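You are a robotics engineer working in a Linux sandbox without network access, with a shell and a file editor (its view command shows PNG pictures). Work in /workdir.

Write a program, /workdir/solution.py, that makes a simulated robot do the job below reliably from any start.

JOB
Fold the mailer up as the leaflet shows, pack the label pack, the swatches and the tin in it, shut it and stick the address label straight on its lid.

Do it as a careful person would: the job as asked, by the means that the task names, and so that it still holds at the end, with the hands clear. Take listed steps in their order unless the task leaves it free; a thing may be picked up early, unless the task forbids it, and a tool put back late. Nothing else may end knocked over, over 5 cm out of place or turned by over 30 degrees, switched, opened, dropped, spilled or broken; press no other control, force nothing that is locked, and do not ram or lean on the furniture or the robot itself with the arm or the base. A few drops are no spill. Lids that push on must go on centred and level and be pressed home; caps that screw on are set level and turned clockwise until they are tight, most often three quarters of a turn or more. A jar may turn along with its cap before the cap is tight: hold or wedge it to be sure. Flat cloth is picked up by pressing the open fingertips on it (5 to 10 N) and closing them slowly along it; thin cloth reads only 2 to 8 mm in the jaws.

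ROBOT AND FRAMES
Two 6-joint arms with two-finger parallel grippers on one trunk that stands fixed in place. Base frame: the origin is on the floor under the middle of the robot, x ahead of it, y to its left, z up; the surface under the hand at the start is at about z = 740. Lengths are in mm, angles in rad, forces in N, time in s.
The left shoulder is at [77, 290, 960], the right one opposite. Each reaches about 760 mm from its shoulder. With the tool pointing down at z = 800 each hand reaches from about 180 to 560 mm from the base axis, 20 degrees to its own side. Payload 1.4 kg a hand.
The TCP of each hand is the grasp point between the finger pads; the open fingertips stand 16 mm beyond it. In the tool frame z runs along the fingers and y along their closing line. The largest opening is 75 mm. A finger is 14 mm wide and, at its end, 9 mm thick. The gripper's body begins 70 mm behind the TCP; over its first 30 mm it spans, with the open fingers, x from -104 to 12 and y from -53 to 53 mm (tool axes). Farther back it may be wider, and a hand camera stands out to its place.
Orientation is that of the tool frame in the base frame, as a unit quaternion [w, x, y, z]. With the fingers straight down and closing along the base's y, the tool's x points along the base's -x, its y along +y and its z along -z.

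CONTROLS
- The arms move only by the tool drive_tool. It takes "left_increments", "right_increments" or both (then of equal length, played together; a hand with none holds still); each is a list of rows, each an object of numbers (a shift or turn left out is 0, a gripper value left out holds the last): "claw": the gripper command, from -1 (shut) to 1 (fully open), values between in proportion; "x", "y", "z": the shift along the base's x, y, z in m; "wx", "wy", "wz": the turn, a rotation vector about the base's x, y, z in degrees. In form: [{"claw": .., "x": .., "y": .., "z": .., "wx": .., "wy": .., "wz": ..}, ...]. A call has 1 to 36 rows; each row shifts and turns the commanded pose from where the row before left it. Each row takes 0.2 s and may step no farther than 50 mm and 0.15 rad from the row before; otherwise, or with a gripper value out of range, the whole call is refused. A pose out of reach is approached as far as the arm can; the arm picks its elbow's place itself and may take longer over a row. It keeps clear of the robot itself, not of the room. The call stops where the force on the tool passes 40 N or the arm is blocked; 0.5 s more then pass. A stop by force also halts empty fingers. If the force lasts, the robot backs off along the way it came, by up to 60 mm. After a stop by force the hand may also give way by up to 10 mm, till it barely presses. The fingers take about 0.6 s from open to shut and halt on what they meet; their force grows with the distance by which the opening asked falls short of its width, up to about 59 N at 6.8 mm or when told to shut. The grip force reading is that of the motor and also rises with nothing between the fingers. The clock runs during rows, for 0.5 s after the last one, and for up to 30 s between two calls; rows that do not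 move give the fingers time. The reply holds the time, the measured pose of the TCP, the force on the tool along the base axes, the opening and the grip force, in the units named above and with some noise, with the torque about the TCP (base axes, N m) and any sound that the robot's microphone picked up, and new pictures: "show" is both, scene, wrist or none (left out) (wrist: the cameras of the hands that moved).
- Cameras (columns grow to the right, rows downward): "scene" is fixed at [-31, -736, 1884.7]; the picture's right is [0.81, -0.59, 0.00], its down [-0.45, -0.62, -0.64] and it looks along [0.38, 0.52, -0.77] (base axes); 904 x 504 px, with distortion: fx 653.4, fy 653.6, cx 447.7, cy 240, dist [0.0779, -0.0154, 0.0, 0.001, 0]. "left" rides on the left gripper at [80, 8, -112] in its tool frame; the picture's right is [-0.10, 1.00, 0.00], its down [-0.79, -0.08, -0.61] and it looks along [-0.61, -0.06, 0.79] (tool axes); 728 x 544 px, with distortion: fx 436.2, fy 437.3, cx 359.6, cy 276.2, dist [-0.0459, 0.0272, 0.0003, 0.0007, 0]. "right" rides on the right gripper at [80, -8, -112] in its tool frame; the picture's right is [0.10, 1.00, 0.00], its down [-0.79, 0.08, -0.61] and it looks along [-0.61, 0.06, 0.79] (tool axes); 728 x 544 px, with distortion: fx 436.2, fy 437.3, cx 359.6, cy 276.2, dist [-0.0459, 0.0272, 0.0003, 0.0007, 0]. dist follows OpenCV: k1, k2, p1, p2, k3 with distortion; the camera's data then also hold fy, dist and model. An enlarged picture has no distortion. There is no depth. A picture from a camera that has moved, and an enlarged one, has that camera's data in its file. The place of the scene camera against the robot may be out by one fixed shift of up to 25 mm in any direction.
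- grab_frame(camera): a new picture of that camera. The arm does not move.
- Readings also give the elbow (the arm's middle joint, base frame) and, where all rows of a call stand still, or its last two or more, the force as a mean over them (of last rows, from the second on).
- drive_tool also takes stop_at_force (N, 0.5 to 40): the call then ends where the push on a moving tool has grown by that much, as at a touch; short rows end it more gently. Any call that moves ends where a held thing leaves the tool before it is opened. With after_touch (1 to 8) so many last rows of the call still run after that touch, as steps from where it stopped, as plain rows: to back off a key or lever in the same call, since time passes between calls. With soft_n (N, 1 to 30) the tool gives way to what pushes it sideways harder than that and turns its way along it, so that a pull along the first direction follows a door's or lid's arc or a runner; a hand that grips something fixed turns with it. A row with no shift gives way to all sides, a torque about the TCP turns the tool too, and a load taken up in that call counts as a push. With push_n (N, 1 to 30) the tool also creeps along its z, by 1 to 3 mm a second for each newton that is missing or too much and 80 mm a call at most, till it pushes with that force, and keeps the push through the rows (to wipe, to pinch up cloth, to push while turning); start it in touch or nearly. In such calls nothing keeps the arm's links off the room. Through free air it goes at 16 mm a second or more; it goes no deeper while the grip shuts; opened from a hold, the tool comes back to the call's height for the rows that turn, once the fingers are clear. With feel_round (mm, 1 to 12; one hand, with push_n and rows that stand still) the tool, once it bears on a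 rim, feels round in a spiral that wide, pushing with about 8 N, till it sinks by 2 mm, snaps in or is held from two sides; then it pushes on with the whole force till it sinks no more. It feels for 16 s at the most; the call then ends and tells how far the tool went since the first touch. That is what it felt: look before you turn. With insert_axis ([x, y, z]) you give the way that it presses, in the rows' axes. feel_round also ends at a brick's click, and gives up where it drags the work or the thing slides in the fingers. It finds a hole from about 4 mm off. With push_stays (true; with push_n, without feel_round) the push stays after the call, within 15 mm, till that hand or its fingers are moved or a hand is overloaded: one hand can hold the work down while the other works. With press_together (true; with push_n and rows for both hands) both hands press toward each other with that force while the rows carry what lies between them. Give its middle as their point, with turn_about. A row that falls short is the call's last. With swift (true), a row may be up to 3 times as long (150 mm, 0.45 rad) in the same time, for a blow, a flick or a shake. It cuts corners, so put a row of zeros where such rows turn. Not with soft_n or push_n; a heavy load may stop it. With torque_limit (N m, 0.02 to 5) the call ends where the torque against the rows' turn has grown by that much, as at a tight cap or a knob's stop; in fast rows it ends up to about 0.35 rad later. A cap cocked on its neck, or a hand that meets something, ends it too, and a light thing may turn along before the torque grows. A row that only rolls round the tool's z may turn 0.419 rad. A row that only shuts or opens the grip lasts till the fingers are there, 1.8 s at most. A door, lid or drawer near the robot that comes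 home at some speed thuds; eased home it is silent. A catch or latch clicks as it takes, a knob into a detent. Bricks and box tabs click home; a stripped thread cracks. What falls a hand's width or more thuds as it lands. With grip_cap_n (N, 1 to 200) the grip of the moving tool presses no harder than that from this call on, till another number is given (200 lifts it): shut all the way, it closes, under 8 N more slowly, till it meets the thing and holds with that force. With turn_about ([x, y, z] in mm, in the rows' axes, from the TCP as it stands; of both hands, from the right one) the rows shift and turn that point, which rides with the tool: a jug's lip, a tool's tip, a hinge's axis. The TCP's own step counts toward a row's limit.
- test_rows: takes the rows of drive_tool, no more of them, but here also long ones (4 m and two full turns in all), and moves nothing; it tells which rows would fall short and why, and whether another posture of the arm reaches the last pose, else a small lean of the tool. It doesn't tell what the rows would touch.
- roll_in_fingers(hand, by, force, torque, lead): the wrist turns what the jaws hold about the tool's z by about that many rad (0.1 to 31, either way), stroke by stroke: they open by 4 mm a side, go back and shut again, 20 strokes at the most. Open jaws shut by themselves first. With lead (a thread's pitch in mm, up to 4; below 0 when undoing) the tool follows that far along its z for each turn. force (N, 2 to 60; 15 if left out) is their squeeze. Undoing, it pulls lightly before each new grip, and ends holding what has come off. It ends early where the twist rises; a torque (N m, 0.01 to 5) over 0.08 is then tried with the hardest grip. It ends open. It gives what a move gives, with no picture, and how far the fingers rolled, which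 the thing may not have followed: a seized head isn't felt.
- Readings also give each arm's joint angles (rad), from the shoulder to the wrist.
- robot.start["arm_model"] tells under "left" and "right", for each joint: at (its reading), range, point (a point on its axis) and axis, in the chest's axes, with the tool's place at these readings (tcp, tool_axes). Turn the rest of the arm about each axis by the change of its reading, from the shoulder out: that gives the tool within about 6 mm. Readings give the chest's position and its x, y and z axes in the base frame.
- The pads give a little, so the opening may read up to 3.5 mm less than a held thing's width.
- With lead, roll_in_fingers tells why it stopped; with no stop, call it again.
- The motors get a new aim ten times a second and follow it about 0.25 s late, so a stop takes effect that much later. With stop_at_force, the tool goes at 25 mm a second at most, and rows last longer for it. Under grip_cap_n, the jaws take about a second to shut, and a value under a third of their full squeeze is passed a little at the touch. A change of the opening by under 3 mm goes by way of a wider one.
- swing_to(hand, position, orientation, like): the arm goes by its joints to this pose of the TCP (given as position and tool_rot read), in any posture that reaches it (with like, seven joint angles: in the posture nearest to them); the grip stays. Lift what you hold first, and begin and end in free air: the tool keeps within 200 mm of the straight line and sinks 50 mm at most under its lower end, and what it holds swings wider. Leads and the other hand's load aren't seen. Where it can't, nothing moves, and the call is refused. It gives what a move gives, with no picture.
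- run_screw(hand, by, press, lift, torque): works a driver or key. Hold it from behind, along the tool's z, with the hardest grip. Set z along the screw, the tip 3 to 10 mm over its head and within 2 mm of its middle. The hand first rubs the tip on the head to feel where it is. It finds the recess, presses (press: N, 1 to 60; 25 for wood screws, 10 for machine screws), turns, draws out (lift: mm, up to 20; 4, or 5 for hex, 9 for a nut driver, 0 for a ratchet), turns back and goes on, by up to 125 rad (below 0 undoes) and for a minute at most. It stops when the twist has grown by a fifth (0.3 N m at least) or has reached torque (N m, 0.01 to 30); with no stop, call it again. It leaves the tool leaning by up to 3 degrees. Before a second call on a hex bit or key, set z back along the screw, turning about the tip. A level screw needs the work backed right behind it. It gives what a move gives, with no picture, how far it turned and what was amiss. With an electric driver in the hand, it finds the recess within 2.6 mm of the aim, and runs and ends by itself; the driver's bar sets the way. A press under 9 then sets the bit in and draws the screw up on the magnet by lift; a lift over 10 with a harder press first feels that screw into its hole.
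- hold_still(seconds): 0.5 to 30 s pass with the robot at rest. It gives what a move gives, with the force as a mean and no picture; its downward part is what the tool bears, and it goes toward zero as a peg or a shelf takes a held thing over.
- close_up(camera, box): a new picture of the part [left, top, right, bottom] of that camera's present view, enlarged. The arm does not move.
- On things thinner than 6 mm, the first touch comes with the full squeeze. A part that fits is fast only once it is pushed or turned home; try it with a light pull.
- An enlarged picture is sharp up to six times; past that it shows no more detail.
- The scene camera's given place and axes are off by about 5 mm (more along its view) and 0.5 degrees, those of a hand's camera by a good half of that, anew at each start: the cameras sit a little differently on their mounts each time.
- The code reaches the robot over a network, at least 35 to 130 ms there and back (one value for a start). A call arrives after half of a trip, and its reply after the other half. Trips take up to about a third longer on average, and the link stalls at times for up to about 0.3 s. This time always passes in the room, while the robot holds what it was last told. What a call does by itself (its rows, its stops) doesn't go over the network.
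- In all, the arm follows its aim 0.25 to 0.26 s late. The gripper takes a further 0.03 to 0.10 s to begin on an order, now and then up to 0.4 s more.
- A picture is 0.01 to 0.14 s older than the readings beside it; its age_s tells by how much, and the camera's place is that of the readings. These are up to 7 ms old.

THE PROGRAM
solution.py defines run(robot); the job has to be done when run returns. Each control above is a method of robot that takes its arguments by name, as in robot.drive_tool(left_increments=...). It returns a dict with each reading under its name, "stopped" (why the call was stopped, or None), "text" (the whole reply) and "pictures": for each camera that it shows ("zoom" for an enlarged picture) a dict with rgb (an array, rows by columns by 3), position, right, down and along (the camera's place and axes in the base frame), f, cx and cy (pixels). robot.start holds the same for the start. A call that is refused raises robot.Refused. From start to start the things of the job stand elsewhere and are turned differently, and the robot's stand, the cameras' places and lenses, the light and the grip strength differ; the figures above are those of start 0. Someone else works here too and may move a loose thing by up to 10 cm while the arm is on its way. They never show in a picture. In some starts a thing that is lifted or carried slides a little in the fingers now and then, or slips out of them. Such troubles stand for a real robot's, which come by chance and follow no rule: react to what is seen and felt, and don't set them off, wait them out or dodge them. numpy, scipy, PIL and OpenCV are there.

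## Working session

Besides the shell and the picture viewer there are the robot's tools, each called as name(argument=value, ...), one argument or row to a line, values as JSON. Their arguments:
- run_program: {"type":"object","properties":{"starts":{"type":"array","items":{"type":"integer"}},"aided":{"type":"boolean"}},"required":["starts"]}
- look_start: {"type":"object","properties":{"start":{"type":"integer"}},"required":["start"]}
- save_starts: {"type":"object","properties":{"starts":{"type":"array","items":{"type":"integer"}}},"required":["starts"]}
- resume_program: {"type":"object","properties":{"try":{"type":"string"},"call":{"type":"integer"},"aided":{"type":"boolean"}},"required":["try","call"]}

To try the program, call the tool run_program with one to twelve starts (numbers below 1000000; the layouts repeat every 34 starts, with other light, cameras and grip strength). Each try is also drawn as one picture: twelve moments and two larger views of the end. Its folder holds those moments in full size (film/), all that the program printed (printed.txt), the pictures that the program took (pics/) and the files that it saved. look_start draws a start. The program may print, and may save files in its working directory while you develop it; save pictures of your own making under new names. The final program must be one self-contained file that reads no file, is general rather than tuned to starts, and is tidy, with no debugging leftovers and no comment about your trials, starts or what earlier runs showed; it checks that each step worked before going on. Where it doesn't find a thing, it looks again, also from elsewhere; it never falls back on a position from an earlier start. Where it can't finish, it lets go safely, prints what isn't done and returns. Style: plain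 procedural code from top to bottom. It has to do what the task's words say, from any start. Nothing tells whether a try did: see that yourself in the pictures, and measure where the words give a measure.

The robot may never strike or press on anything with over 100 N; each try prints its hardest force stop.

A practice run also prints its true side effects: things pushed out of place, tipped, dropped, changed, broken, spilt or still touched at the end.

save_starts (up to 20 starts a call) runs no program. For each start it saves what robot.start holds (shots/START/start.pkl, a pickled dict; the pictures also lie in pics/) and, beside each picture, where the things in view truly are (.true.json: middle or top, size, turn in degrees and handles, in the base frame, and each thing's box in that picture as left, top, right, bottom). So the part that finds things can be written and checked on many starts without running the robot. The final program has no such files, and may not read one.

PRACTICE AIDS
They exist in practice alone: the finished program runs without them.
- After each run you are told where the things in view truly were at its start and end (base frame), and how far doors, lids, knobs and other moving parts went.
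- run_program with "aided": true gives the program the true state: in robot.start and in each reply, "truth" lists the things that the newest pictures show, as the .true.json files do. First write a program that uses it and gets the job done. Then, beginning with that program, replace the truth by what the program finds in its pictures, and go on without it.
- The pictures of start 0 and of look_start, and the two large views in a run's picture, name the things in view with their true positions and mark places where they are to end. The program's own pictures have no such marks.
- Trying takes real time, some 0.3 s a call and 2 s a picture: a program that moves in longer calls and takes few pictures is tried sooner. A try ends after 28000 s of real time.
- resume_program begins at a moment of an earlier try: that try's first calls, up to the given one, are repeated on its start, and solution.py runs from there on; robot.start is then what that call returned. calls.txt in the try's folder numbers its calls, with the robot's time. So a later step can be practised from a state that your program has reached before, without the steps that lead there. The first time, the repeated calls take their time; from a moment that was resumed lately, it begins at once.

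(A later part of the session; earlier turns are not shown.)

View /workdir/v/sc0.png

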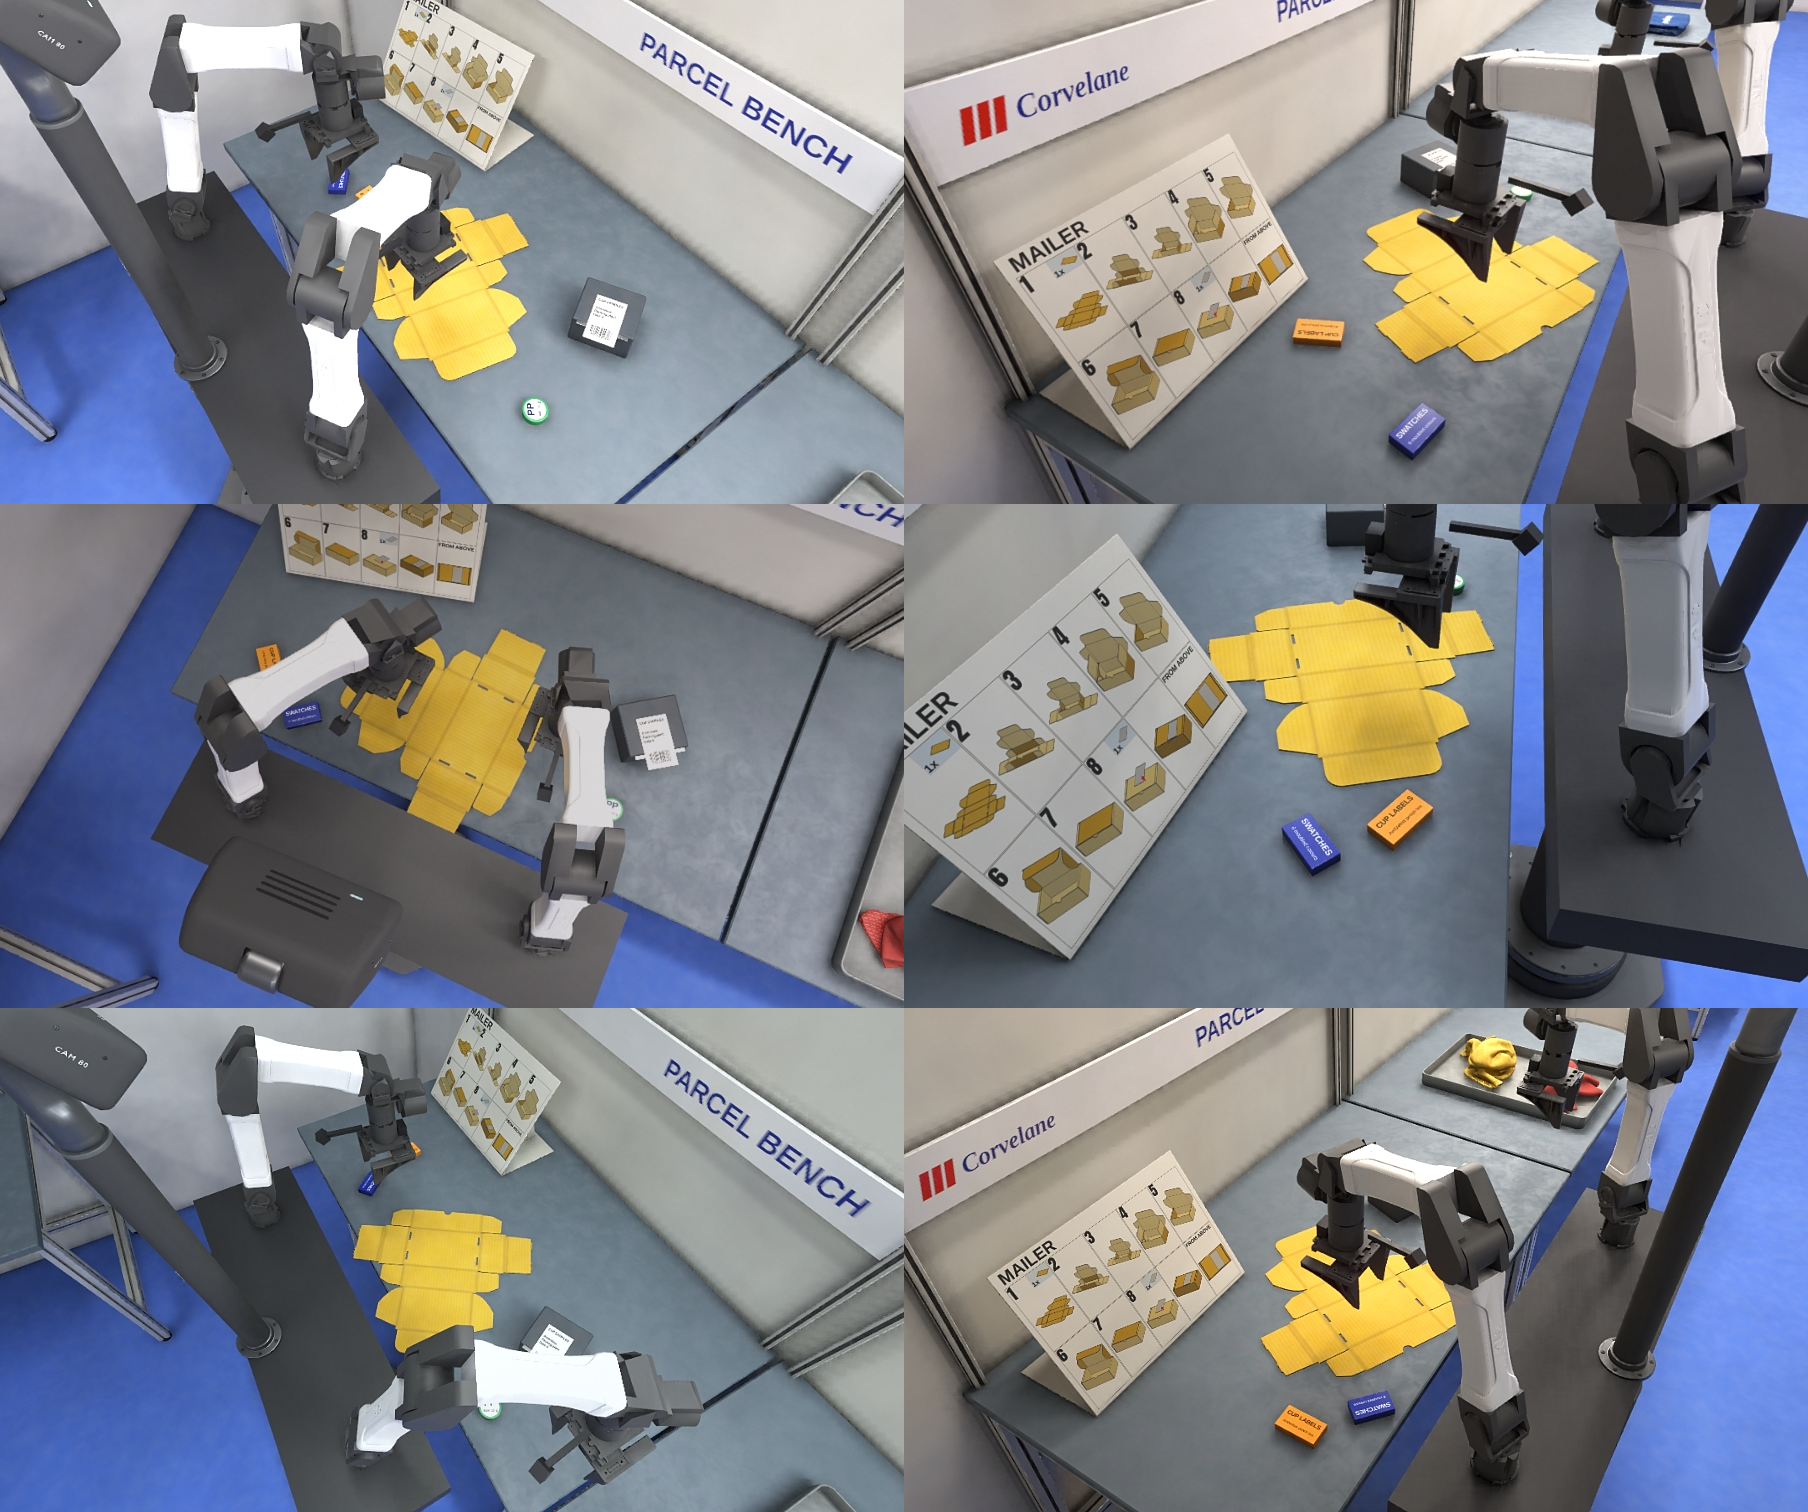

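View /workdir/v/sc6.png

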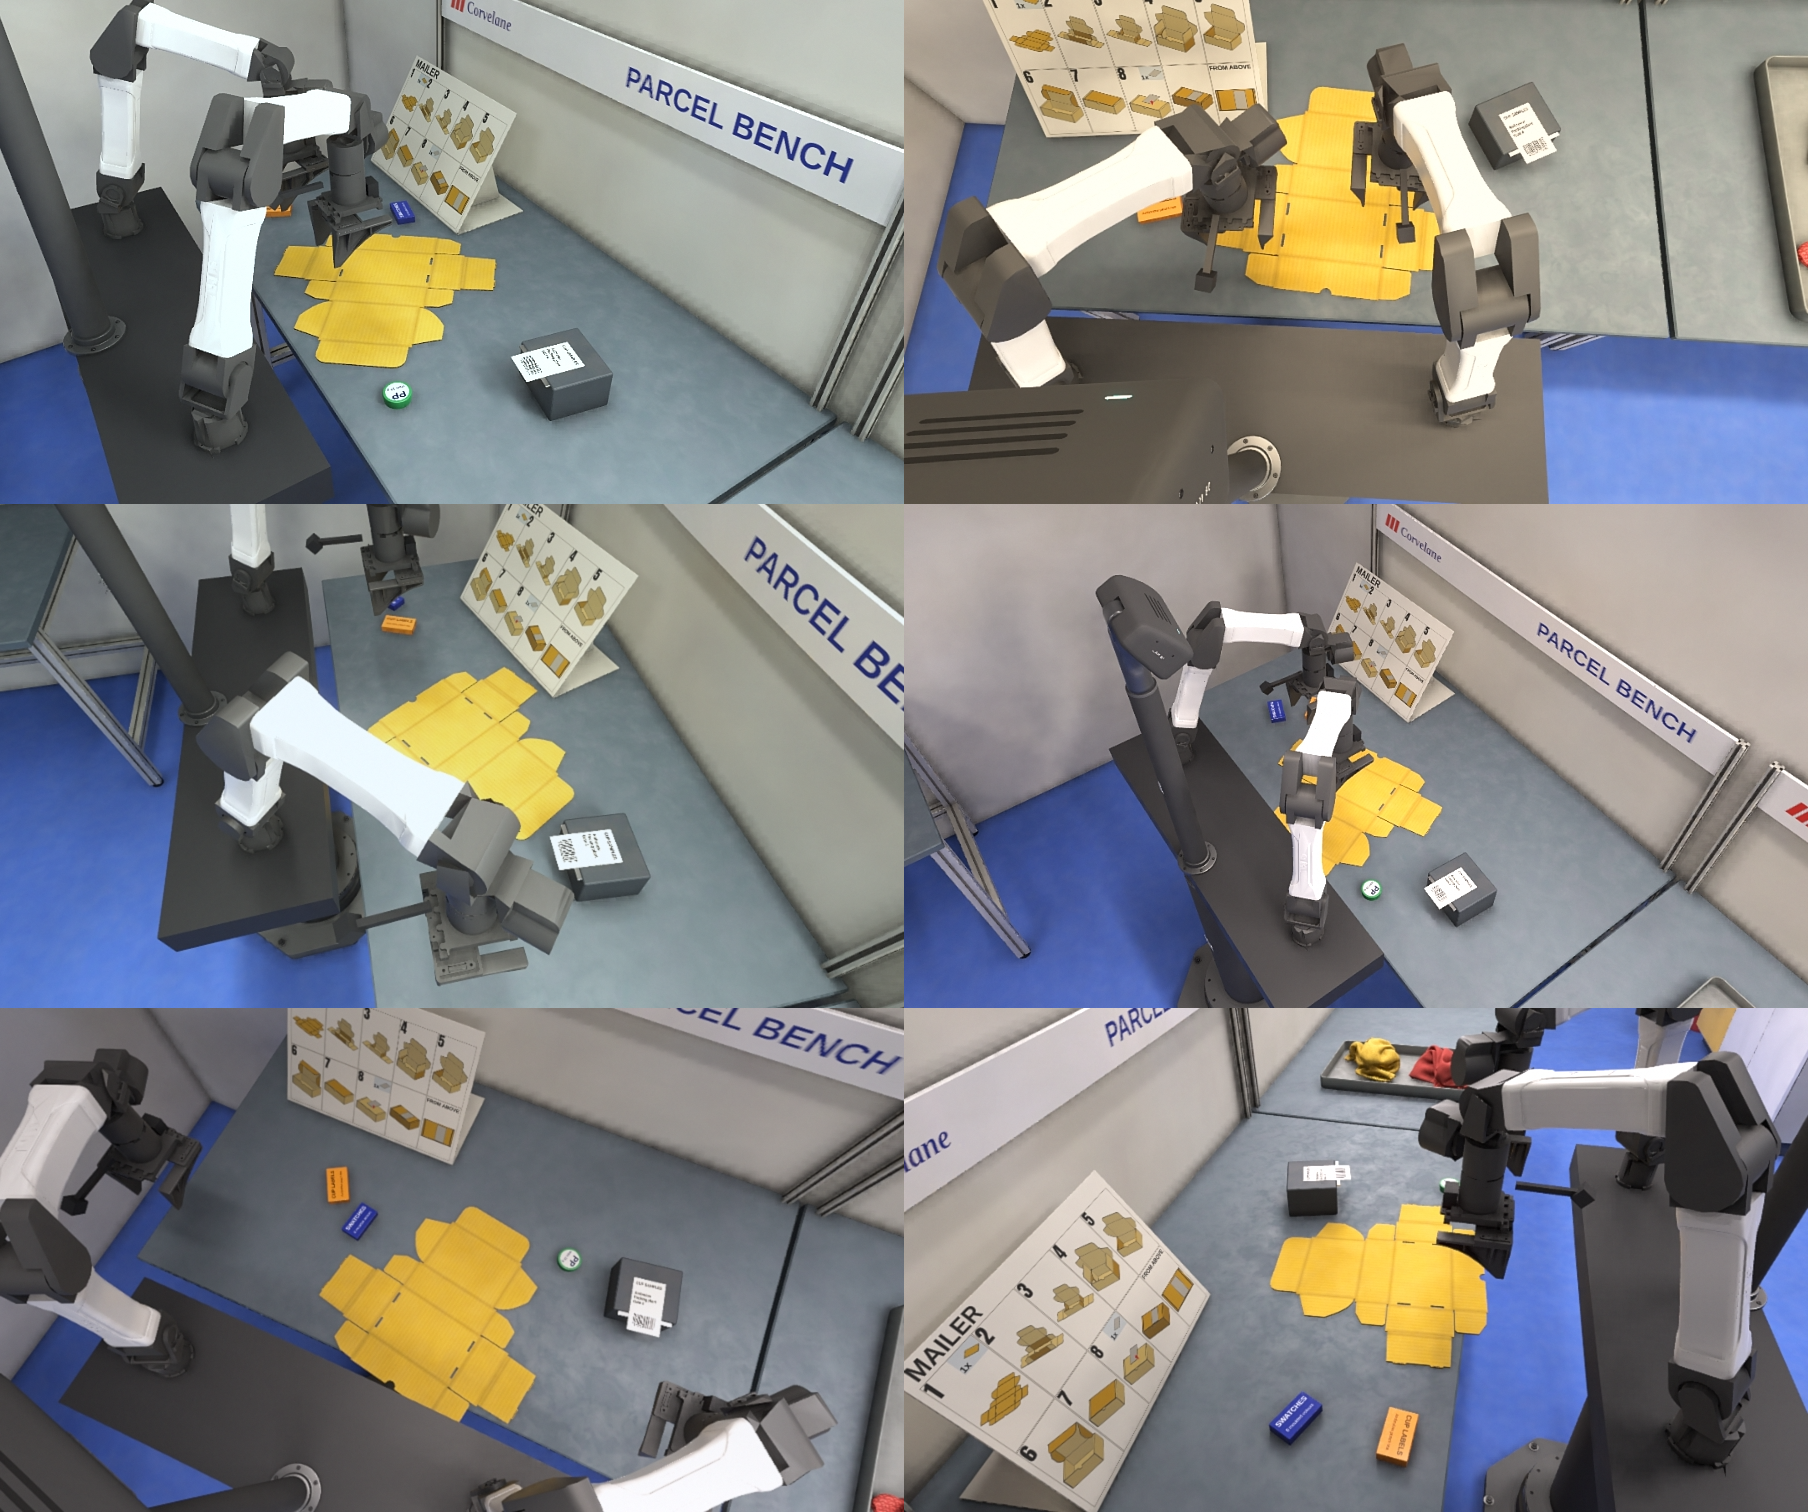

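```bash
cd /workdir; cat > tools/geo.py <<'E'
import json,glob,numpy as np,pickle
acc={}
for s in range(34):
    T={}
    for c in ['scene','left','right']:
        for t in json.load(open(f'shots/{s}/pics/000_{c}.true.json'))['things']:
            T.setdefault(t['name'],t)
    m=T['mailer']; a=np.radians(m['yaw']); R=np.array([[np.cos(a),-np.sin(a),0],[np.sin(a),np.cos(a),0],[0,0,1]])
    c=np.array(m['centre']);c[2]=740
    for n,t in T.items():
        if n.startswith('mailer '):
            for k in ['centre','pivot','top']:
                if k in t: acc.setdefault((n,k),[]).append(R.T@(np.array(t[k])-c))
            if 'handles' in t: acc.setdefault((n,'handle'),[]).append(R.T@(np.array(t['handles'][0])-c))
            if 'axis' in t: acc.setdefault((n,'axis'),[]).append(R.T@np.array(t['axis']))
            if 'shut_open' in t: acc.setdefault((n,'so'),[]).append(t['shut_open'])
    d=pickle.load(open(f'shots/{s}/start.pkl','rb'))
    print(s,d['left_position'],d['right_position'],d['chest position'],d['pictures']['scene']['position'],d['pictures']['scene']['rgb'].shape,d['pictures']['scene']['f'],d['pictures']['left']['rgb'].shape,d['pictures']['left']['f'],[n for n in T if not n.startswith('mailer') and n not in('tin','swatches','label pack','address label')])
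for k in sorted(acc): print(k,len(acc[k]),np.round(np.mean(acc[k],0),1),np.round(np.std(acc[k],0),1))
E
python3 tools/geo.py
```

```text
0 [303.3, 144.0, 1021.3] [305.7, -132.6, 953.3] [0.1, 0.1, 960.0] [ -31.  -736.  1884.7] (504, 904, 3) 653.4 (544, 728, 3) 436.2 []
1 [323.5, 72.8, 956.0] [261.3, -584.7, 953.5] [-0.1, -0.2, 960.0] [ 157.3  734.2 1433.8] (504, 904, 3) 580.9 (544, 728, 3) 436.2 []
2 [308.0, 124.1, 1002.2] [350.3, -178.8, 953.4] [-0.0, -0.0, 959.9] [  92.1 -113.6 2163.7] (504, 904, 3) 683.5 (544, 728, 3) 436.2 []
3 [315.8, 105.2, 954.4] [329.0, -220.0, 997.4] [-0.1, 0.0, 960.0] [ 300.   810.1 1475.6] (504, 904, 3) 697.3 (544, 728, 3) 436.2 []
4 [321.9, 232.2, 952.7] [355.6, -491.1, 954.2] [0.1, 0.3, 959.9] [ 100.5 -519.3 1764.7] (504, 904, 3) 469.7 (544, 728, 3) 436.2 ['label feeder']
5 [357.8, 170.1, 954.4] [259.4, -471.2, 990.4] [0.0, 0.0, 959.8] [ -51.1  884.6 1772.6] (504, 904, 3) 697.3 (544, 728, 3) 436.2 []
6 [309.9, 117.7, 953.5] [318.1, -93.9, 954.5] [0.1, -0.2, 959.9] [  -28.7 -1021.8  1623.1] (504, 904, 3) 697.3 (544, 728, 3) 436.2 []
7 [270.7, 37.3, 955.1] [346.3, -188.2, 953.2] [0.3, -0.0, 960.0] [  13.4 -160.6 1811.3] (504, 904, 3) 604.0 (544, 728, 3) 436.2 []
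8 [311.8, 116.7, 975.4] [295.6, -559.8, 955.7] [0.1, -0.0, 960.0] [ 280.2 -751.  1600.6] (504, 904, 3) 510.6 (544, 728, 3) 436.2 []
9 [355.4, 172.3, 953.7] [258.6, -78.0, 1012.1] [0.2, 0.0, 959.9] [-259.1 -921.4 2234.8] (504, 904, 3) 697.3 (544, 728, 3) 436.2 []
10 [284.7, 421.4, 983.3] [230.3, -497.6, 1000.6] [-0.1, -0.0, 960.1] [ 111.7 -185.6 1843.6] (504, 904, 3) 548.4 (544, 728, 3) 436.2 ['label feeder']
11 [313.9, 106.2, 953.8] [299.8, -142.1, 976.0] [0.1, 0.1, 959.9] [ 372.6  789.9 1490.5] (504, 904, 3) 570.0 (544, 728, 3) 436.2 []
12 [272.0, 25.2, 955.1] [251.5, -591.8, 953.7] [0.1, 0.1, 960.0] [ 285.1  848.1 1082.4] (504, 904, 3) 697.3 (544, 728, 3) 436.2 []
13 [289.6, 165.2, 981.2] [318.1, -92.5, 953.7] [-0.1, -0.0, 960.2] [ 293.6  915.9 1411.2] (504, 904, 3) 567.2 (544, 728, 3) 436.2 []
14 [315.7, 111.4, 953.8] [360.6, -227.4, 953.6] [-0.0, -0.2, 960.1] [ 164.1  710.1 1382.7] (504, 904, 3) 697.3 (544, 728, 3) 436.2 []
15 [316.4, 103.1, 953.9] [313.9, -532.8, 955.7] [-0.0, 0.0, 960.0] [ 124.6  670.3 1482.8] (504, 904, 3) 532.1 (544, 728, 3) 436.2 []
16 [315.8, 108.6, 984.0] [299.2, -554.2, 955.2] [-0.0, -0.1, 960.0] [  81.8  649.  1493. ] (504, 904, 3) 606.1 (544, 728, 3) 436.2 ['label feeder']
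17 [350.1, 182.6, 952.7] [255.2, -89.7, 996.9] [-0.0, 0.1, 960.1] [ -305.9 -1182.   1922.9] (504, 904, 3) 697.3 (544, 728, 3) 436.2 []
18 [275.2, 448.0, 1009.5] [297.2, -149.9, 1004.2] [0.0, -0.0, 960.0] [ -577.6 -1419.4  2318.9] (504, 904, 3) 697.3 (544, 728, 3) 436.2 []
19 [295.7, 403.2, 950.6] [323.8, -289.2, 953.0] [-0.1, 0.1, 960.0] [-254.3  578.6 1434.6] (504, 904, 3) 697.3 (544, 728, 3) 436.2 ['label feeder']
20 [294.0, 267.2, 1009.9] [296.3, -401.2, 951.0] [-0.0, 0.1, 959.9] [ 406.9  983.4 1389.9] (504, 904, 3) 550.4 (544, 728, 3) 436.2 ['label feeder']
21 [311.4, 115.5, 954.1] [348.7, -181.7, 953.7] [-0.1, -0.1, 959.9] [ 167.4  683.8 1427.6] (504, 904, 3) 466.4 (544, 728, 3) 436.2 []
22 [349.2, 486.0, 955.2] [284.9, -174.4, 997.1] [0.0, -0.0, 960.1] [ 288.  -755.  1423.3] (504, 904, 3) 580.5 (544, 728, 3) 436.2 []
23 [321.0, 101.8, 973.4] [348.8, -181.2, 953.7] [-0.0, 0.1, 960.1] [  99.4  804.9 1893.3] (504, 904, 3) 664.9 (544, 728, 3) 436.2 []
24 [322.8, 94.5, 953.4] [297.4, -553.1, 956.9] [-0.1, 0.1, 960.0] [ 132.1  825.  1415.2] (504, 904, 3) 564.9 (544, 728, 3) 436.2 []
25 [326.5, 79.2, 953.5] [289.0, -561.5, 953.3] [0.1, 0.0, 959.9] [ 268.9  739.9 1483.8] (504, 904, 3) 589.1 (544, 728, 3) 436.2 []
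26 [283.5, 179.7, 1012.0] [268.9, -54.8, 952.6] [0.0, -0.2, 960.1] [  -4.1 1012.1 1677.3] (504, 904, 3) 680.6 (544, 728, 3) 436.2 []
27 [309.3, 135.5, 1009.2] [269.0, -457.2, 950.8] [0.2, -0.1, 960.1] [ 132.9  861.2 1385.5] (504, 904, 3) 697.3 (544, 728, 3) 436.2 ['label feeder']
28 [313.8, 116.0, 953.7] [321.3, -231.7, 977.5] [0.0, 0.1, 960.0] [  69.1  864.9 1170.8] (504, 904, 3) 697.3 (544, 728, 3) 436.2 []
29 [313.8, 237.3, 1000.9] [354.5, -479.4, 952.0] [0.1, -0.0, 960.0] [-115.8 -441.8 1581.7] (504, 904, 3) 582.5 (544, 728, 3) 436.2 ['label feeder']
30 [349.6, 186.5, 953.5] [312.0, -119.1, 973.2] [0.1, -0.1, 959.8] [ 198.3  950.  1496.8] (504, 904, 3) 682.1 (544, 728, 3) 436.2 []
31 [295.5, 154.8, 1001.3] [308.3, -122.2, 991.0] [0.0, -0.0, 959.8] [ 361.9  944.4 1369.9] (504, 904, 3) 546.5 (544, 728, 3) 436.2 []
32 [311.5, 118.8, 953.2] [309.8, -116.4, 954.4] [0.2, -0.0, 960.1] [ 238.5  631.2 1623.8] (504, 904, 3) 486.0 (544, 728, 3) 436.2 []
33 [261.9, 80.9, 1013.3] [284.5, -174.7, 1022.5] [-0.0, 0.1, 959.9] [ -59.   954.9 2279.1] (504, 904, 3) 697.3 (544, 728, 3) 436.2 []
('mailer back wall', 'axis') 31 [ 1. -0.  0.] [0. 0. 0.]
('mailer back wall', 'centre') 31 [ 0.1 90.7  1. ] [0.7 0.5 0. ]
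('mailer back wall', 'pivot') 31 [ 0.2 59.   1. ] [0.5 0.4 0. ]
('mailer back wall', 'so') 31 [90.  0.] [0. 0.]
('mailer front wall', 'axis') 22 [-1.  0.  0.] [0. 0. 0.]
('mailer front wall', 'centre') 22 [ -0.3 -90.3   1. ] [0.6 0.4 0. ]
('mailer front wall', 'pivot') 22 [ -0.1 -58.9   1. ] [0.4 0.5 0. ]
('mailer front wall', 'so') 22 [90.  0.] [0. 0.]
('mailer inside', 'top') 34 [-0.  4.  3.] [0.3 0.4 0. ]
('mailer left back ear', 'axis') 22 [0. 1. 0.] [0. 0. 0.]
('mailer left back ear', 'centre') 22 [-121.4   89.2    1. ] [0.6 0.7 0. ]
('mailer left back ear', 'handle') 22 [-141.9   85.2    1. ] [0.5 0.9 0. ]
('mailer left back ear', 'pivot') 22 [-94.9  91.3   1. ] [0.6 0.7 0. ]
('mailer left back ear', 'so') 22 [90.  0.] [0. 0.]
('mailer left front ear', 'axis') 24 [0. 1. 0.] [0. 0. 0.]
('mailer left front ear', 'centre') 24 [-121.4  -88.9    1. ] [0.6 0.8 0. ]
('mailer left front ear', 'handle') 24 [-142.   -84.9    1. ] [0.4 0.9 0. ]
('mailer left front ear', 'pivot') 24 [-95.  -91.1   1. ] [0.5 0.8 0. ]
('mailer left front ear', 'so') 24 [90.  0.] [0. 0.]
('mailer left inner wall', 'axis') 19 [-0.  1.  0.] [0. 0. 0.]
('mailer left inner wall', 'centre') 19 [-199.   -0.    1.] [0.3 1.1 0. ]
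('mailer left inner wall', 'handle') 19 [-2.224e+02 -1.000e-01  1.000e+00] [0.4 1.2 0. ]
('mailer left inner wall', 'pivot') 19 [-168.1   -0.     1. ] [0.2 1.  0. ]
('mailer left inner wall', 'so') 19 [90.  0.] [0. 0.]
('mailer left lid wing', 'axis') 19 [0. 1. 0.] [0. 0. 0.]
('mailer left lid wing', 'centre') 19 [-110.1  180.2    1. ] [1.2 0.7 0. ]
('mailer left lid wing', 'handle') 19 [-132.9  192.4    1. ] [1.2 0.9 0. ]
('mailer left lid wing', 'pivot') 19 [-86.8 177.8   1. ] [1.1 0.7 0. ]
('mailer left lid wing', 'so') 19 [90.  0.] [0. 0.]
('mailer left outer wall', 'axis') 24 [0. 1. 0.] [0. 0. 0.]
('mailer left outer wall', 'centre') 24 [-130.1    0.2    1. ] [0.3 0.9 0. ]
('mailer left outer wall', 'pivot') 24 [-98.3   0.2   1. ] [0.4 0.7 0. ]
('mailer left outer wall', 'so') 24 [90.  0.] [0. 0.]
('mailer left wall top', 'axis') 22 [0. 1. 0.] [0. 0. 0.]
('mailer left wall top', 'centre') 22 [-164.9    0.2    1. ] [0.3 1.  0. ]
('mailer left wall top', 'pivot') 22 [-161.4    0.2    1. ] [0.4 0.9 0. ]
('mailer left wall top', 'so') 22 [90.  0.] [0. 0.]
('mailer lid', 'axis') 19 [ 1. -0.  0.] [0. 0. 0.]
('mailer lid', 'centre') 19 [1.000e-01 1.795e+02 1.000e+00] [1.2 0.4 0. ]
('mailer lid', 'pivot') 19 [1.00e-01 1.22e+02 1.00e+00] [0.9 0.4 0. ]
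('mailer lid', 'so') 19 [90.  0.] [0. 0.]
('mailer right back ear', 'axis') 19 [-0. -1.  0.] [0. 0. 0.]
('mailer right back ear', 'centre') 19 [121.3  88.9   1. ] [0.7 0.7 0. ]
('mailer right back ear', 'handle') 19 [141.9  84.8   1. ] [0.6 0.7 0. ]
('mailer right back ear', 'pivot') 19 [95. 91.  1.] [0.6 0.6 0. ]
('mailer right back ear', 'so') 19 [90.  0.] [0. 0.]
('mailer right front ear', 'axis') 27 [-0. -1.  0.] [0. 0. 0.]
('mailer right front ear', 'centre') 27 [121.  -89.4   1. ] [0.4 0.5 0. ]
('mailer right front ear', 'handle') 27 [141.6 -85.6   1. ] [0.5 0.6 0. ]
('mailer right front ear', 'pivot') 27 [ 94.7 -91.4   1. ] [0.5 0.4 0. ]
('mailer right front ear', 'so') 27 [90.  0.] [0. 0.]
('mailer right inner wall', 'axis') 20 [-0. -1.  0.] [0. 0. 0.]
('mailer right inner wall', 'centre') 20 [199.2  -0.5   1. ] [0.3 1.  0. ]
('mailer right inner wall', 'handle') 20 [222.3  -0.5   1. ] [0.3 1.2 0. ]
('mailer right inner wall', 'pivot') 20 [168.1  -0.3   1. ] [0.3 0.9 0. ]
('mailer right inner wall', 'so') 20 [90.  0.] [0. 0.]
('mailer right lid wing', 'axis') 15 [-0. -1.  0.] [0. 0. 0.]
('mailer right lid wing', 'centre') 15 [110.6 179.9   1. ] [1.3 0.7 0. ]
('mailer right lid wing', 'handle') 15 [133.1 192.1   1. ] [1.1 0.8 0. ]
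('mailer right lid wing', 'pivot') 15 [ 87.2 177.7   1. ] [1.1 0.7 0. ]
('mailer right lid wing', 'so') 15 [90.  0.] [0. 0.]
('mailer right outer wall', 'axis') 21 [-0. -1.  0.] [0. 0. 0.]
('mailer right outer wall', 'centre') 21 [130.   -0.3   1. ] [0.4 0.6 0. ]
('mailer right outer wall', 'pivot') 21 [98.3 -0.4  1. ] [0.4 0.5 0. ]
('mailer right outer wall', 'so') 21 [90.  0.] [0. 0.]
('mailer right wall top', 'axis') 19 [-0. -1.  0.] [0. 0. 0.]
('mailer right wall top', 'centre') 19 [164.9  -0.4   1. ] [0.3 0.8 0. ]
('mailer right wall top', 'pivot') 19 [161.3  -0.4   1. ] [0.2 0.8 0. ]
('mailer right wall top', 'so') 19 [90.  0.] [0. 0.]
('mailer tuck flap', 'axis') 13 [ 1. -0.  0.] [0. 0. 0.]
('mailer tuck flap', 'centre') 13 [2.000e-01 2.647e+02 1.000e+00] [1.8 0.4 0. ]
('mailer tuck flap', 'handle') 13 [  0.4 284.7   1. ] [1.8 0.3 0. ]
('mailer tuck flap', 'pivot') 13 [  0.3 236.4   1. ] [1.4 0.4 0. ]
('mailer tuck flap', 'so') 13 [90.  0.] [0. 0.]
```

```bash
cd /workdir; cat > solution.py <<'E'
import numpy as np, cv2
def run(robot):
    def sv(n,r):
        for k,p in r['pictures'].items():
            cv2.imwrite(f'{n}_{k}.png',p['rgb'][:,:,::-1])
    for i,b in enumerate([[0,20,360,460],[0,170,160,330],[100,70,260,230],[190,60,350,220],[70,290,230,450],[170,210,330,370],[230,150,360,280],[290,80,610,300]]):
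        r=robot.close_up(camera='scene',box=b); sv(f'cu{i}',r); print(r['text'])
E
```

```text
(no output)
```

run_program(
  starts=[3],
  aided=true,
)

```text
start 3: the program ran to its end; ended at 1 s after 8 calls; force stops 0; side effects: none; picture: runs/003_start3/film.png
truly, at the start (base frame, mm): mailer middle [464.0, -72.0, 741.0], turned 20.0 degrees; label pack middle [337.0, 272.0, 748.0], turned -124.0 degrees; mailer inside top [462.0, -68.0, 743.0], turned 20.0 degrees; swatches middle [443.0, 329.0, 748.0], turned 133.0 degrees; tin middle [315.0, -261.0, 748.0], turned -34.0 degrees; address label middle [486.0, -433.0, 815.0], turned -78.0 degrees; mailer left lid wing middle [299.0, 60.0, 741.0], turned to 0.0 degrees (shut 90.0, open 0.0); mailer tuck flap middle [373.0, 177.0, 741.0], turned to -0.0 degrees (shut 90.0, open 0.0); mailer lid middle [403.0, 97.0, 741.0], turned to -0.0 degrees (shut 90.0, open 0.0); mailer left back ear middle [319.0, -29.0, 741.0], turned to 0.0 degrees (shut 90.0, open 0.0); mailer back wall middle [433.0, 13.0, 741.0], turned to -0.0 degrees (shut 90.0, open 0.0); mailer left front ear middle [380.0, -197.0, 741.0], turned to -0.0 degrees (shut 90.0, open 0.0); mailer left wall top middle [309.0, -128.0, 741.0], turned to 0.0 degrees (shut 90.0, open 0.0); mailer left inner wall middle [277.0, -140.0, 741.0], turned to 0.0 degrees (shut 90.0, open 0.0); mailer left outer wall middle [342.0, -116.0, 741.0], turned to -0.0 degrees (shut 90.0, open 0.0); mailer right lid wing middle [506.0, 135.0, 741.0], turned to 0.0 degrees (shut 90.0, open 0.0)
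truly, at the end (base frame, mm): mailer middle [464.0, -72.0, 741.0], turned 20.0 degrees; label pack middle [337.0, 272.0, 748.0], turned -124.0 degrees; mailer inside top [462.0, -68.0, 743.0], turned 20.0 degrees; swatches middle [443.0, 329.0, 748.0], turned 133.0 degrees; tin middle [315.0, -261.0, 748.0], turned -34.0 degrees; address label middle [486.0, -433.0, 815.0], turned -78.0 degrees; mailer left lid wing middle [299.0, 60.0, 741.0], turned to 0.0 degrees (shut 90.0, open 0.0); mailer tuck flap middle [373.0, 177.0, 741.0], turned to -0.0 degrees (shut 90.0, open 0.0); mailer lid middle [403.0, 97.0, 741.0], turned to -0.0 degrees (shut 90.0, open 0.0); mailer left back ear middle [319.0, -29.0, 741.0], turned to 0.0 degrees (shut 90.0, open 0.0); mailer back wall middle [433.0, 13.0, 741.0], turned to -0.0 degrees (shut 90.0, open 0.0); mailer left front ear middle [380.0, -197.0, 741.0], turned to -0.0 degrees (shut 90.0, open 0.0); mailer left wall top middle [309.0, -128.0, 741.0], turned to 0.0 degrees (shut 90.0, open 0.0); mailer left inner wall middle [277.0, -140.0, 741.0], turned to 0.0 degrees (shut 90.0, open 0.0); mailer left outer wall middle [342.0, -116.0, 741.0], turned to -0.0 degrees (shut 90.0, open 0.0); mailer right lid wing middle [506.0, 135.0, 741.0], turned to 0.0 degrees (shut 90.0, open 0.0)
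truly, parts that move: mailer left lid wing turns from 90 (shut) to 0 (open) degrees: 0 at the start, 0 to 0 on the way, 0 at the end; mailer tuck flap turns from 90 (shut) to 0 (open) degrees: -0 at the start, -0 to -0 on the way, -0 at the end; mailer lid turns from 90 (shut) to 0 (open) degrees: -0 at the start, -0 to -0 on the way, -0 at the end; mailer left back ear turns from 90 (shut) to 0 (open) degrees: 0 at the start, 0 to 0 on the way, 0 at the end; mailer back wall turns from 90 (shut) to 0 (open) degrees: -0 at the start, -0 to -0 on the way, -0 at the end; mailer left front ear turns from 90 (shut) to 0 (open) degrees: -0 at the start, -0 to -0 on the way, -0 at the end; mailer left wall top turns from 90 (shut) to 0 (open) degrees: 0 at the start, 0 to 0 on the way, 0 at the end; mailer left inner wall turns from 90 (shut) to 0 (open) degrees: 0 at the start, 0 to 0 on the way, 0 at the end
1.16 times; it has an f, cx and cy of its own
3.20 times; it has an f, cx and cy of its own
3.19 times; it has an f, cx and cy of its own
3.18 times; it has an f, cx and cy of its own
3.20 times; it has an f, cx and cy of its own
3.18 times; it has an f, cx and cy of its own
3.90 times; it has an f, cx and cy of its own
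2.31 times; it has an f, cx and cy of its own
```

```bash
cd /workdir; ls -R runs/003_start3 | head -50; cat runs/003_start3/calls.txt; python3 -c "
import cv2,numpy as np,glob
ims=[cv2.resize(cv2.imread(f'runs/003_start3/cu{i}_zoom.png'),(512,512)) for i in range(1,7)]
cv2.imwrite('v/a.png',np.vstack([np.hstack(ims[:3]),np.hstack(ims[3:])]))"
```

```text
runs/003_start3:
calls.txt
cu0_zoom.png
cu1_zoom.png
cu2_zoom.png
cu3_zoom.png
cu4_zoom.png
cu5_zoom.png
cu6_zoom.png
cu7_zoom.png
film
film.png
pics
printed.txt
solution.py

runs/003_start3/film:
00_0s.png
01_0s.png
02_0s.png
03_0s.png
04_0s.png
05_0s.png
06_1s.png
07_1s.png
08_1s.png
09_1s.png
10_1s.png
11_1s.png

runs/003_start3/pics:
000_left.json
000_left.png
000_right.json
000_right.png
000_scene.json
000_scene.png
001_zoom.json
001_zoom.png
002_zoom.json
002_zoom.png
003_zoom.json
003_zoom.png
004_zoom.json
004_zoom.png
005_zoom.json
005_zoom.png
006_zoom.json
006_zoom.png
007_zoom.json
1 0.1 s close_up
2 0.2 s close_up
3 0.3 s close_up
4 0.4 s close_up
5 0.5 s close_up
6 0.6 s close_up
7 0.7 s close_up
8 0.7 s close_up
```

View /workdir/v/a.png

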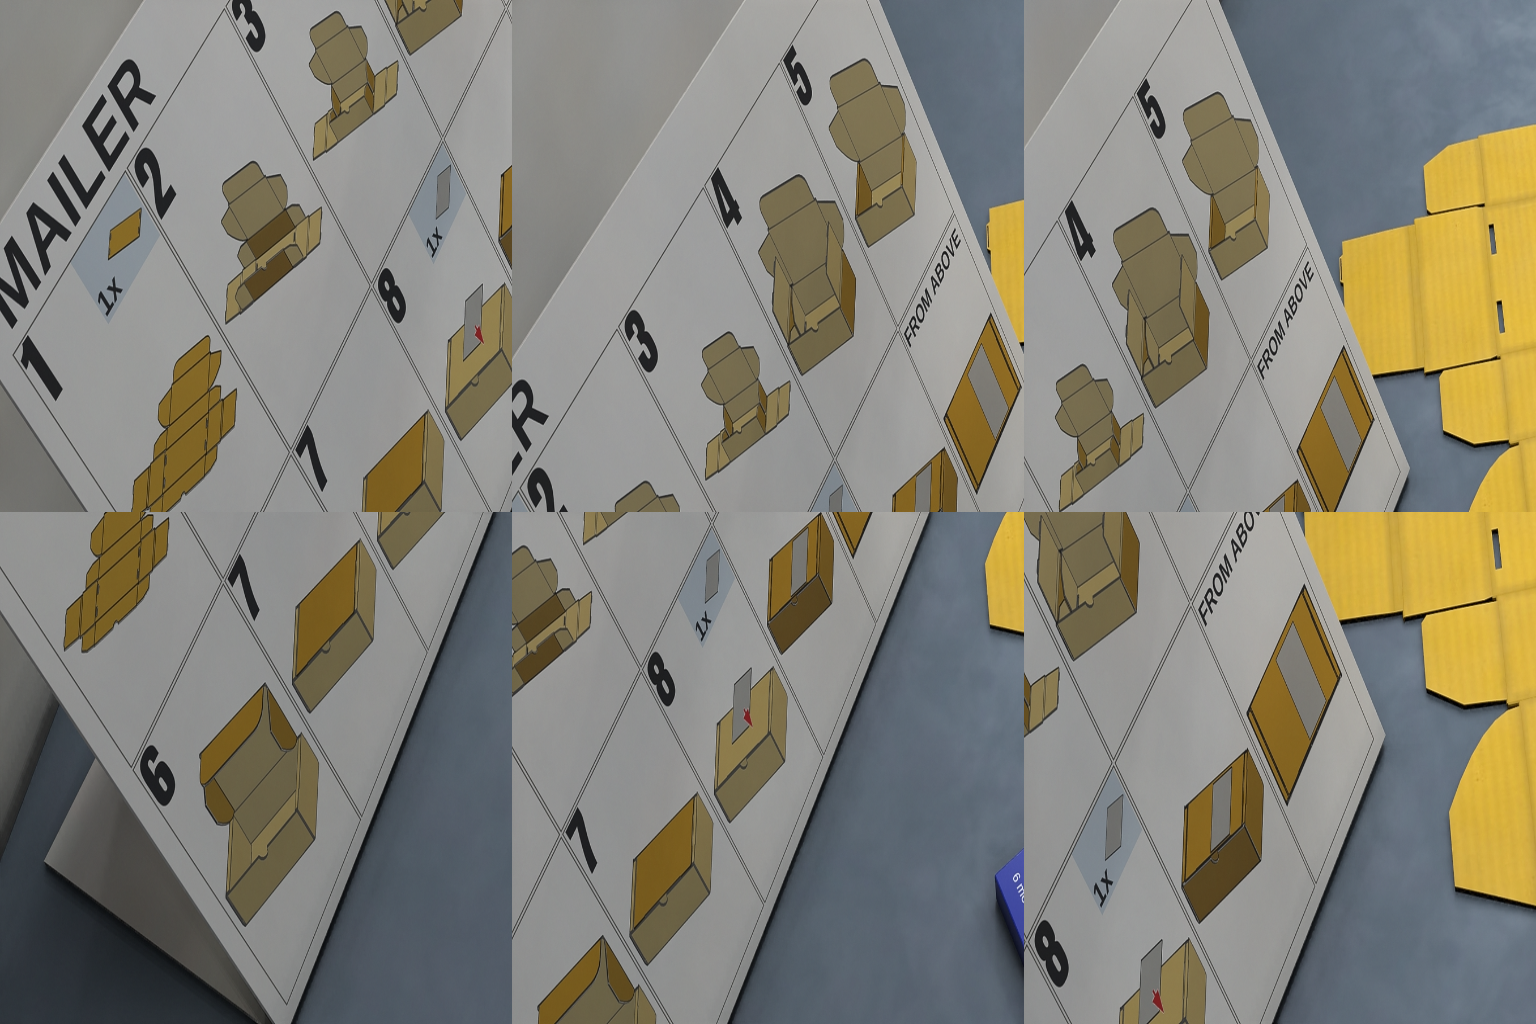

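```bash
cd /workdir; cat > solution.py <<'E'
import numpy as np, cv2, pickle
def run(robot):
    out=[]
    B=[[105,0,245,70],[225,0,365,70],[125,55,245,140],[235,55,365,140],[560,70,680,180],[330,70,560,310],[330,190,450,310],[420,190,540,310],[370,75,490,195]]
    for i,b in enumerate(B):
        r=robot.close_up(camera='scene',box=b); out.append(r)
    pickle.dump(out,open('cu.pkl','wb'))
E
```

```text
(no output)
```

run_program(
  starts=[7],
)

```text
start 7: the program ran to its end; ended at 1 s after 9 calls; force stops 0; side effects: none; picture: runs/004_start7/film.png
truly, at the start (base frame, mm): mailer middle [362.0, -96.0, 741.0], turned -94.0 degrees; label pack middle [389.0, 230.0, 748.0], turned -74.0 degrees; mailer inside top [366.0, -96.0, 743.0], turned -94.0 degrees; address label middle [540.0, -438.0, 815.0], turned -63.0 degrees; mailer left front ear middle [282.0, 31.0, 741.0], turned to -0.0 degrees (shut 90.0, open 0.0); mailer right outer wall middle [353.0, -226.0, 741.0], turned to -0.0 degrees (shut 90.0, open 0.0); mailer right wall top middle [351.0, -260.0, 741.0], turned to 0.0 degrees (shut 90.0, open 0.0); mailer right front ear middle [265.0, -210.0, 741.0], turned to -0.0 degrees (shut 90.0, open 0.0); mailer left outer wall middle [372.0, 34.0, 741.0], turned to -0.0 degrees (shut 90.0, open 0.0); mailer right back ear middle [443.0, -223.0, 741.0], turned to 0.0 degrees (shut 90.0, open 0.0); mailer left wall top middle [374.0, 69.0, 741.0], turned to 0.0 degrees (shut 90.0, open 0.0); mailer right inner wall middle [348.0, -295.0, 741.0], turned to 0.0 degrees (shut 90.0, open 0.0); mailer left inner wall middle [377.0, 103.0, 741.0], turned to 0.0 degrees (shut 90.0, open 0.0); mailer front wall middle [272.0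, -89.0, 741.0], turned to 0.0 degrees (shut 90.0, open 0.0); mailer back wall middle [453.0, -102.0, 741.0], turned to -0.0 degrees (shut 90.0, open 0.0); mailer left back ear middle [460.0, 19.0, 741.0], turned to 0.0 degrees (shut 90.0, open 0.0)
truly, at the end (base frame, mm): mailer middle [362.0, -96.0, 741.0], turned -94.0 degrees; label pack middle [389.0, 230.0, 748.0], turned -74.0 degrees; mailer inside top [366.0, -96.0, 743.0], turned -94.0 degrees; address label middle [540.0, -438.0, 815.0], turned -63.0 degrees; mailer left front ear middle [282.0, 31.0, 741.0], turned to -0.0 degrees (shut 90.0, open 0.0); mailer right outer wall middle [353.0, -226.0, 741.0], turned to -0.0 degrees (shut 90.0, open 0.0); mailer right wall top middle [351.0, -260.0, 741.0], turned to 0.0 degrees (shut 90.0, open 0.0); mailer right front ear middle [265.0, -210.0, 741.0], turned to -0.0 degrees (shut 90.0, open 0.0); mailer left outer wall middle [372.0, 34.0, 741.0], turned to -0.0 degrees (shut 90.0, open 0.0); mailer right back ear middle [443.0, -223.0, 741.0], turned to 0.0 degrees (shut 90.0, open 0.0); mailer left wall top middle [374.0, 69.0, 741.0], turned to 0.0 degrees (shut 90.0, open 0.0); mailer right inner wall middle [348.0, -295.0, 741.0], turned to 0.0 degrees (shut 90.0, open 0.0); mailer left inner wall middle [377.0, 103.0, 741.0], turned to 0.0 degrees (shut 90.0, open 0.0); mailer front wall middle [272.0, -89.0, 741.0], turned to 0.0 degrees (shut 90.0, open 0.0); mailer back wall middle [453.0, -102.0, 741.0], turned to -0.0 degrees (shut 90.0, open 0.0); mailer left back ear middle [460.0, 19.0, 741.0], turned to 0.0 degrees (shut 90.0, open 0.0)
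truly, parts that move: mailer left front ear turns from 90 (shut) to 0 (open) degrees: -0 at the start, -0 to -0 on the way, -0 at the end; mailer right outer wall turns from 90 (shut) to 0 (open) degrees: -0 at the start, -0 to -0 on the way, -0 at the end; mailer right wall top turns from 90 (shut) to 0 (open) degrees: 0 at the start, 0 to 0 on the way, 0 at the end; mailer right front ear turns from 90 (shut) to 0 (open) degrees: -0 at the start, -0 to -0 on the way, -0 at the end; mailer left outer wall turns from 90 (shut) to 0 (open) degrees: -0 at the start, -0 to -0 on the way, -0 at the end; mailer right back ear turns from 90 (shut) to 0 (open) degrees: 0 at the start, 0 to 0 on the way, 0 at the end; mailer left wall top turns from 90 (shut) to 0 (open) degrees: 0 at the start, 0 to 0 on the way, 0 at the end; mailer right inner wall turns from 90 (shut) to 0 (open) degrees: 0 at the start, 0 to 0 on the way, 0 at the end
```

```bash
cd /workdir; python3 -c "
import cv2,numpy as np,pickle
o=pickle.load(open('runs/004_start7/cu.pkl','rb'))
im=[r['pictures']['zoom']['rgb'][:,:,::-1] for r in o]
print([i.shape for i in im], o[0].keys())
f=lambda i,w,h:cv2.resize(i,(w,h),interpolation=cv2.INTER_CUBIC)
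cv2.imwrite('v/a.png',np.vstack([np.hstack([f(im[0],800,480),f(im[1],800,480)]),np.hstack([f(im[2],800,600),f(im[3],800,600)])]))
cv2.imwrite('v/b.png',np.hstack([f(im[4],512,512),f(im[6],512,512),f(im[8],512,512)]))
"
```

```text
[(506, 904, 3), (506, 904, 3), (506, 904, 3), (506, 904, 3), (506, 904, 3), (506, 904, 3), (506, 904, 3), (506, 904, 3), (506, 904, 3)] dict_keys(['stopped', 'text', '6.70 times; it has an f, cx and cy of its own', 'pictures'])
```

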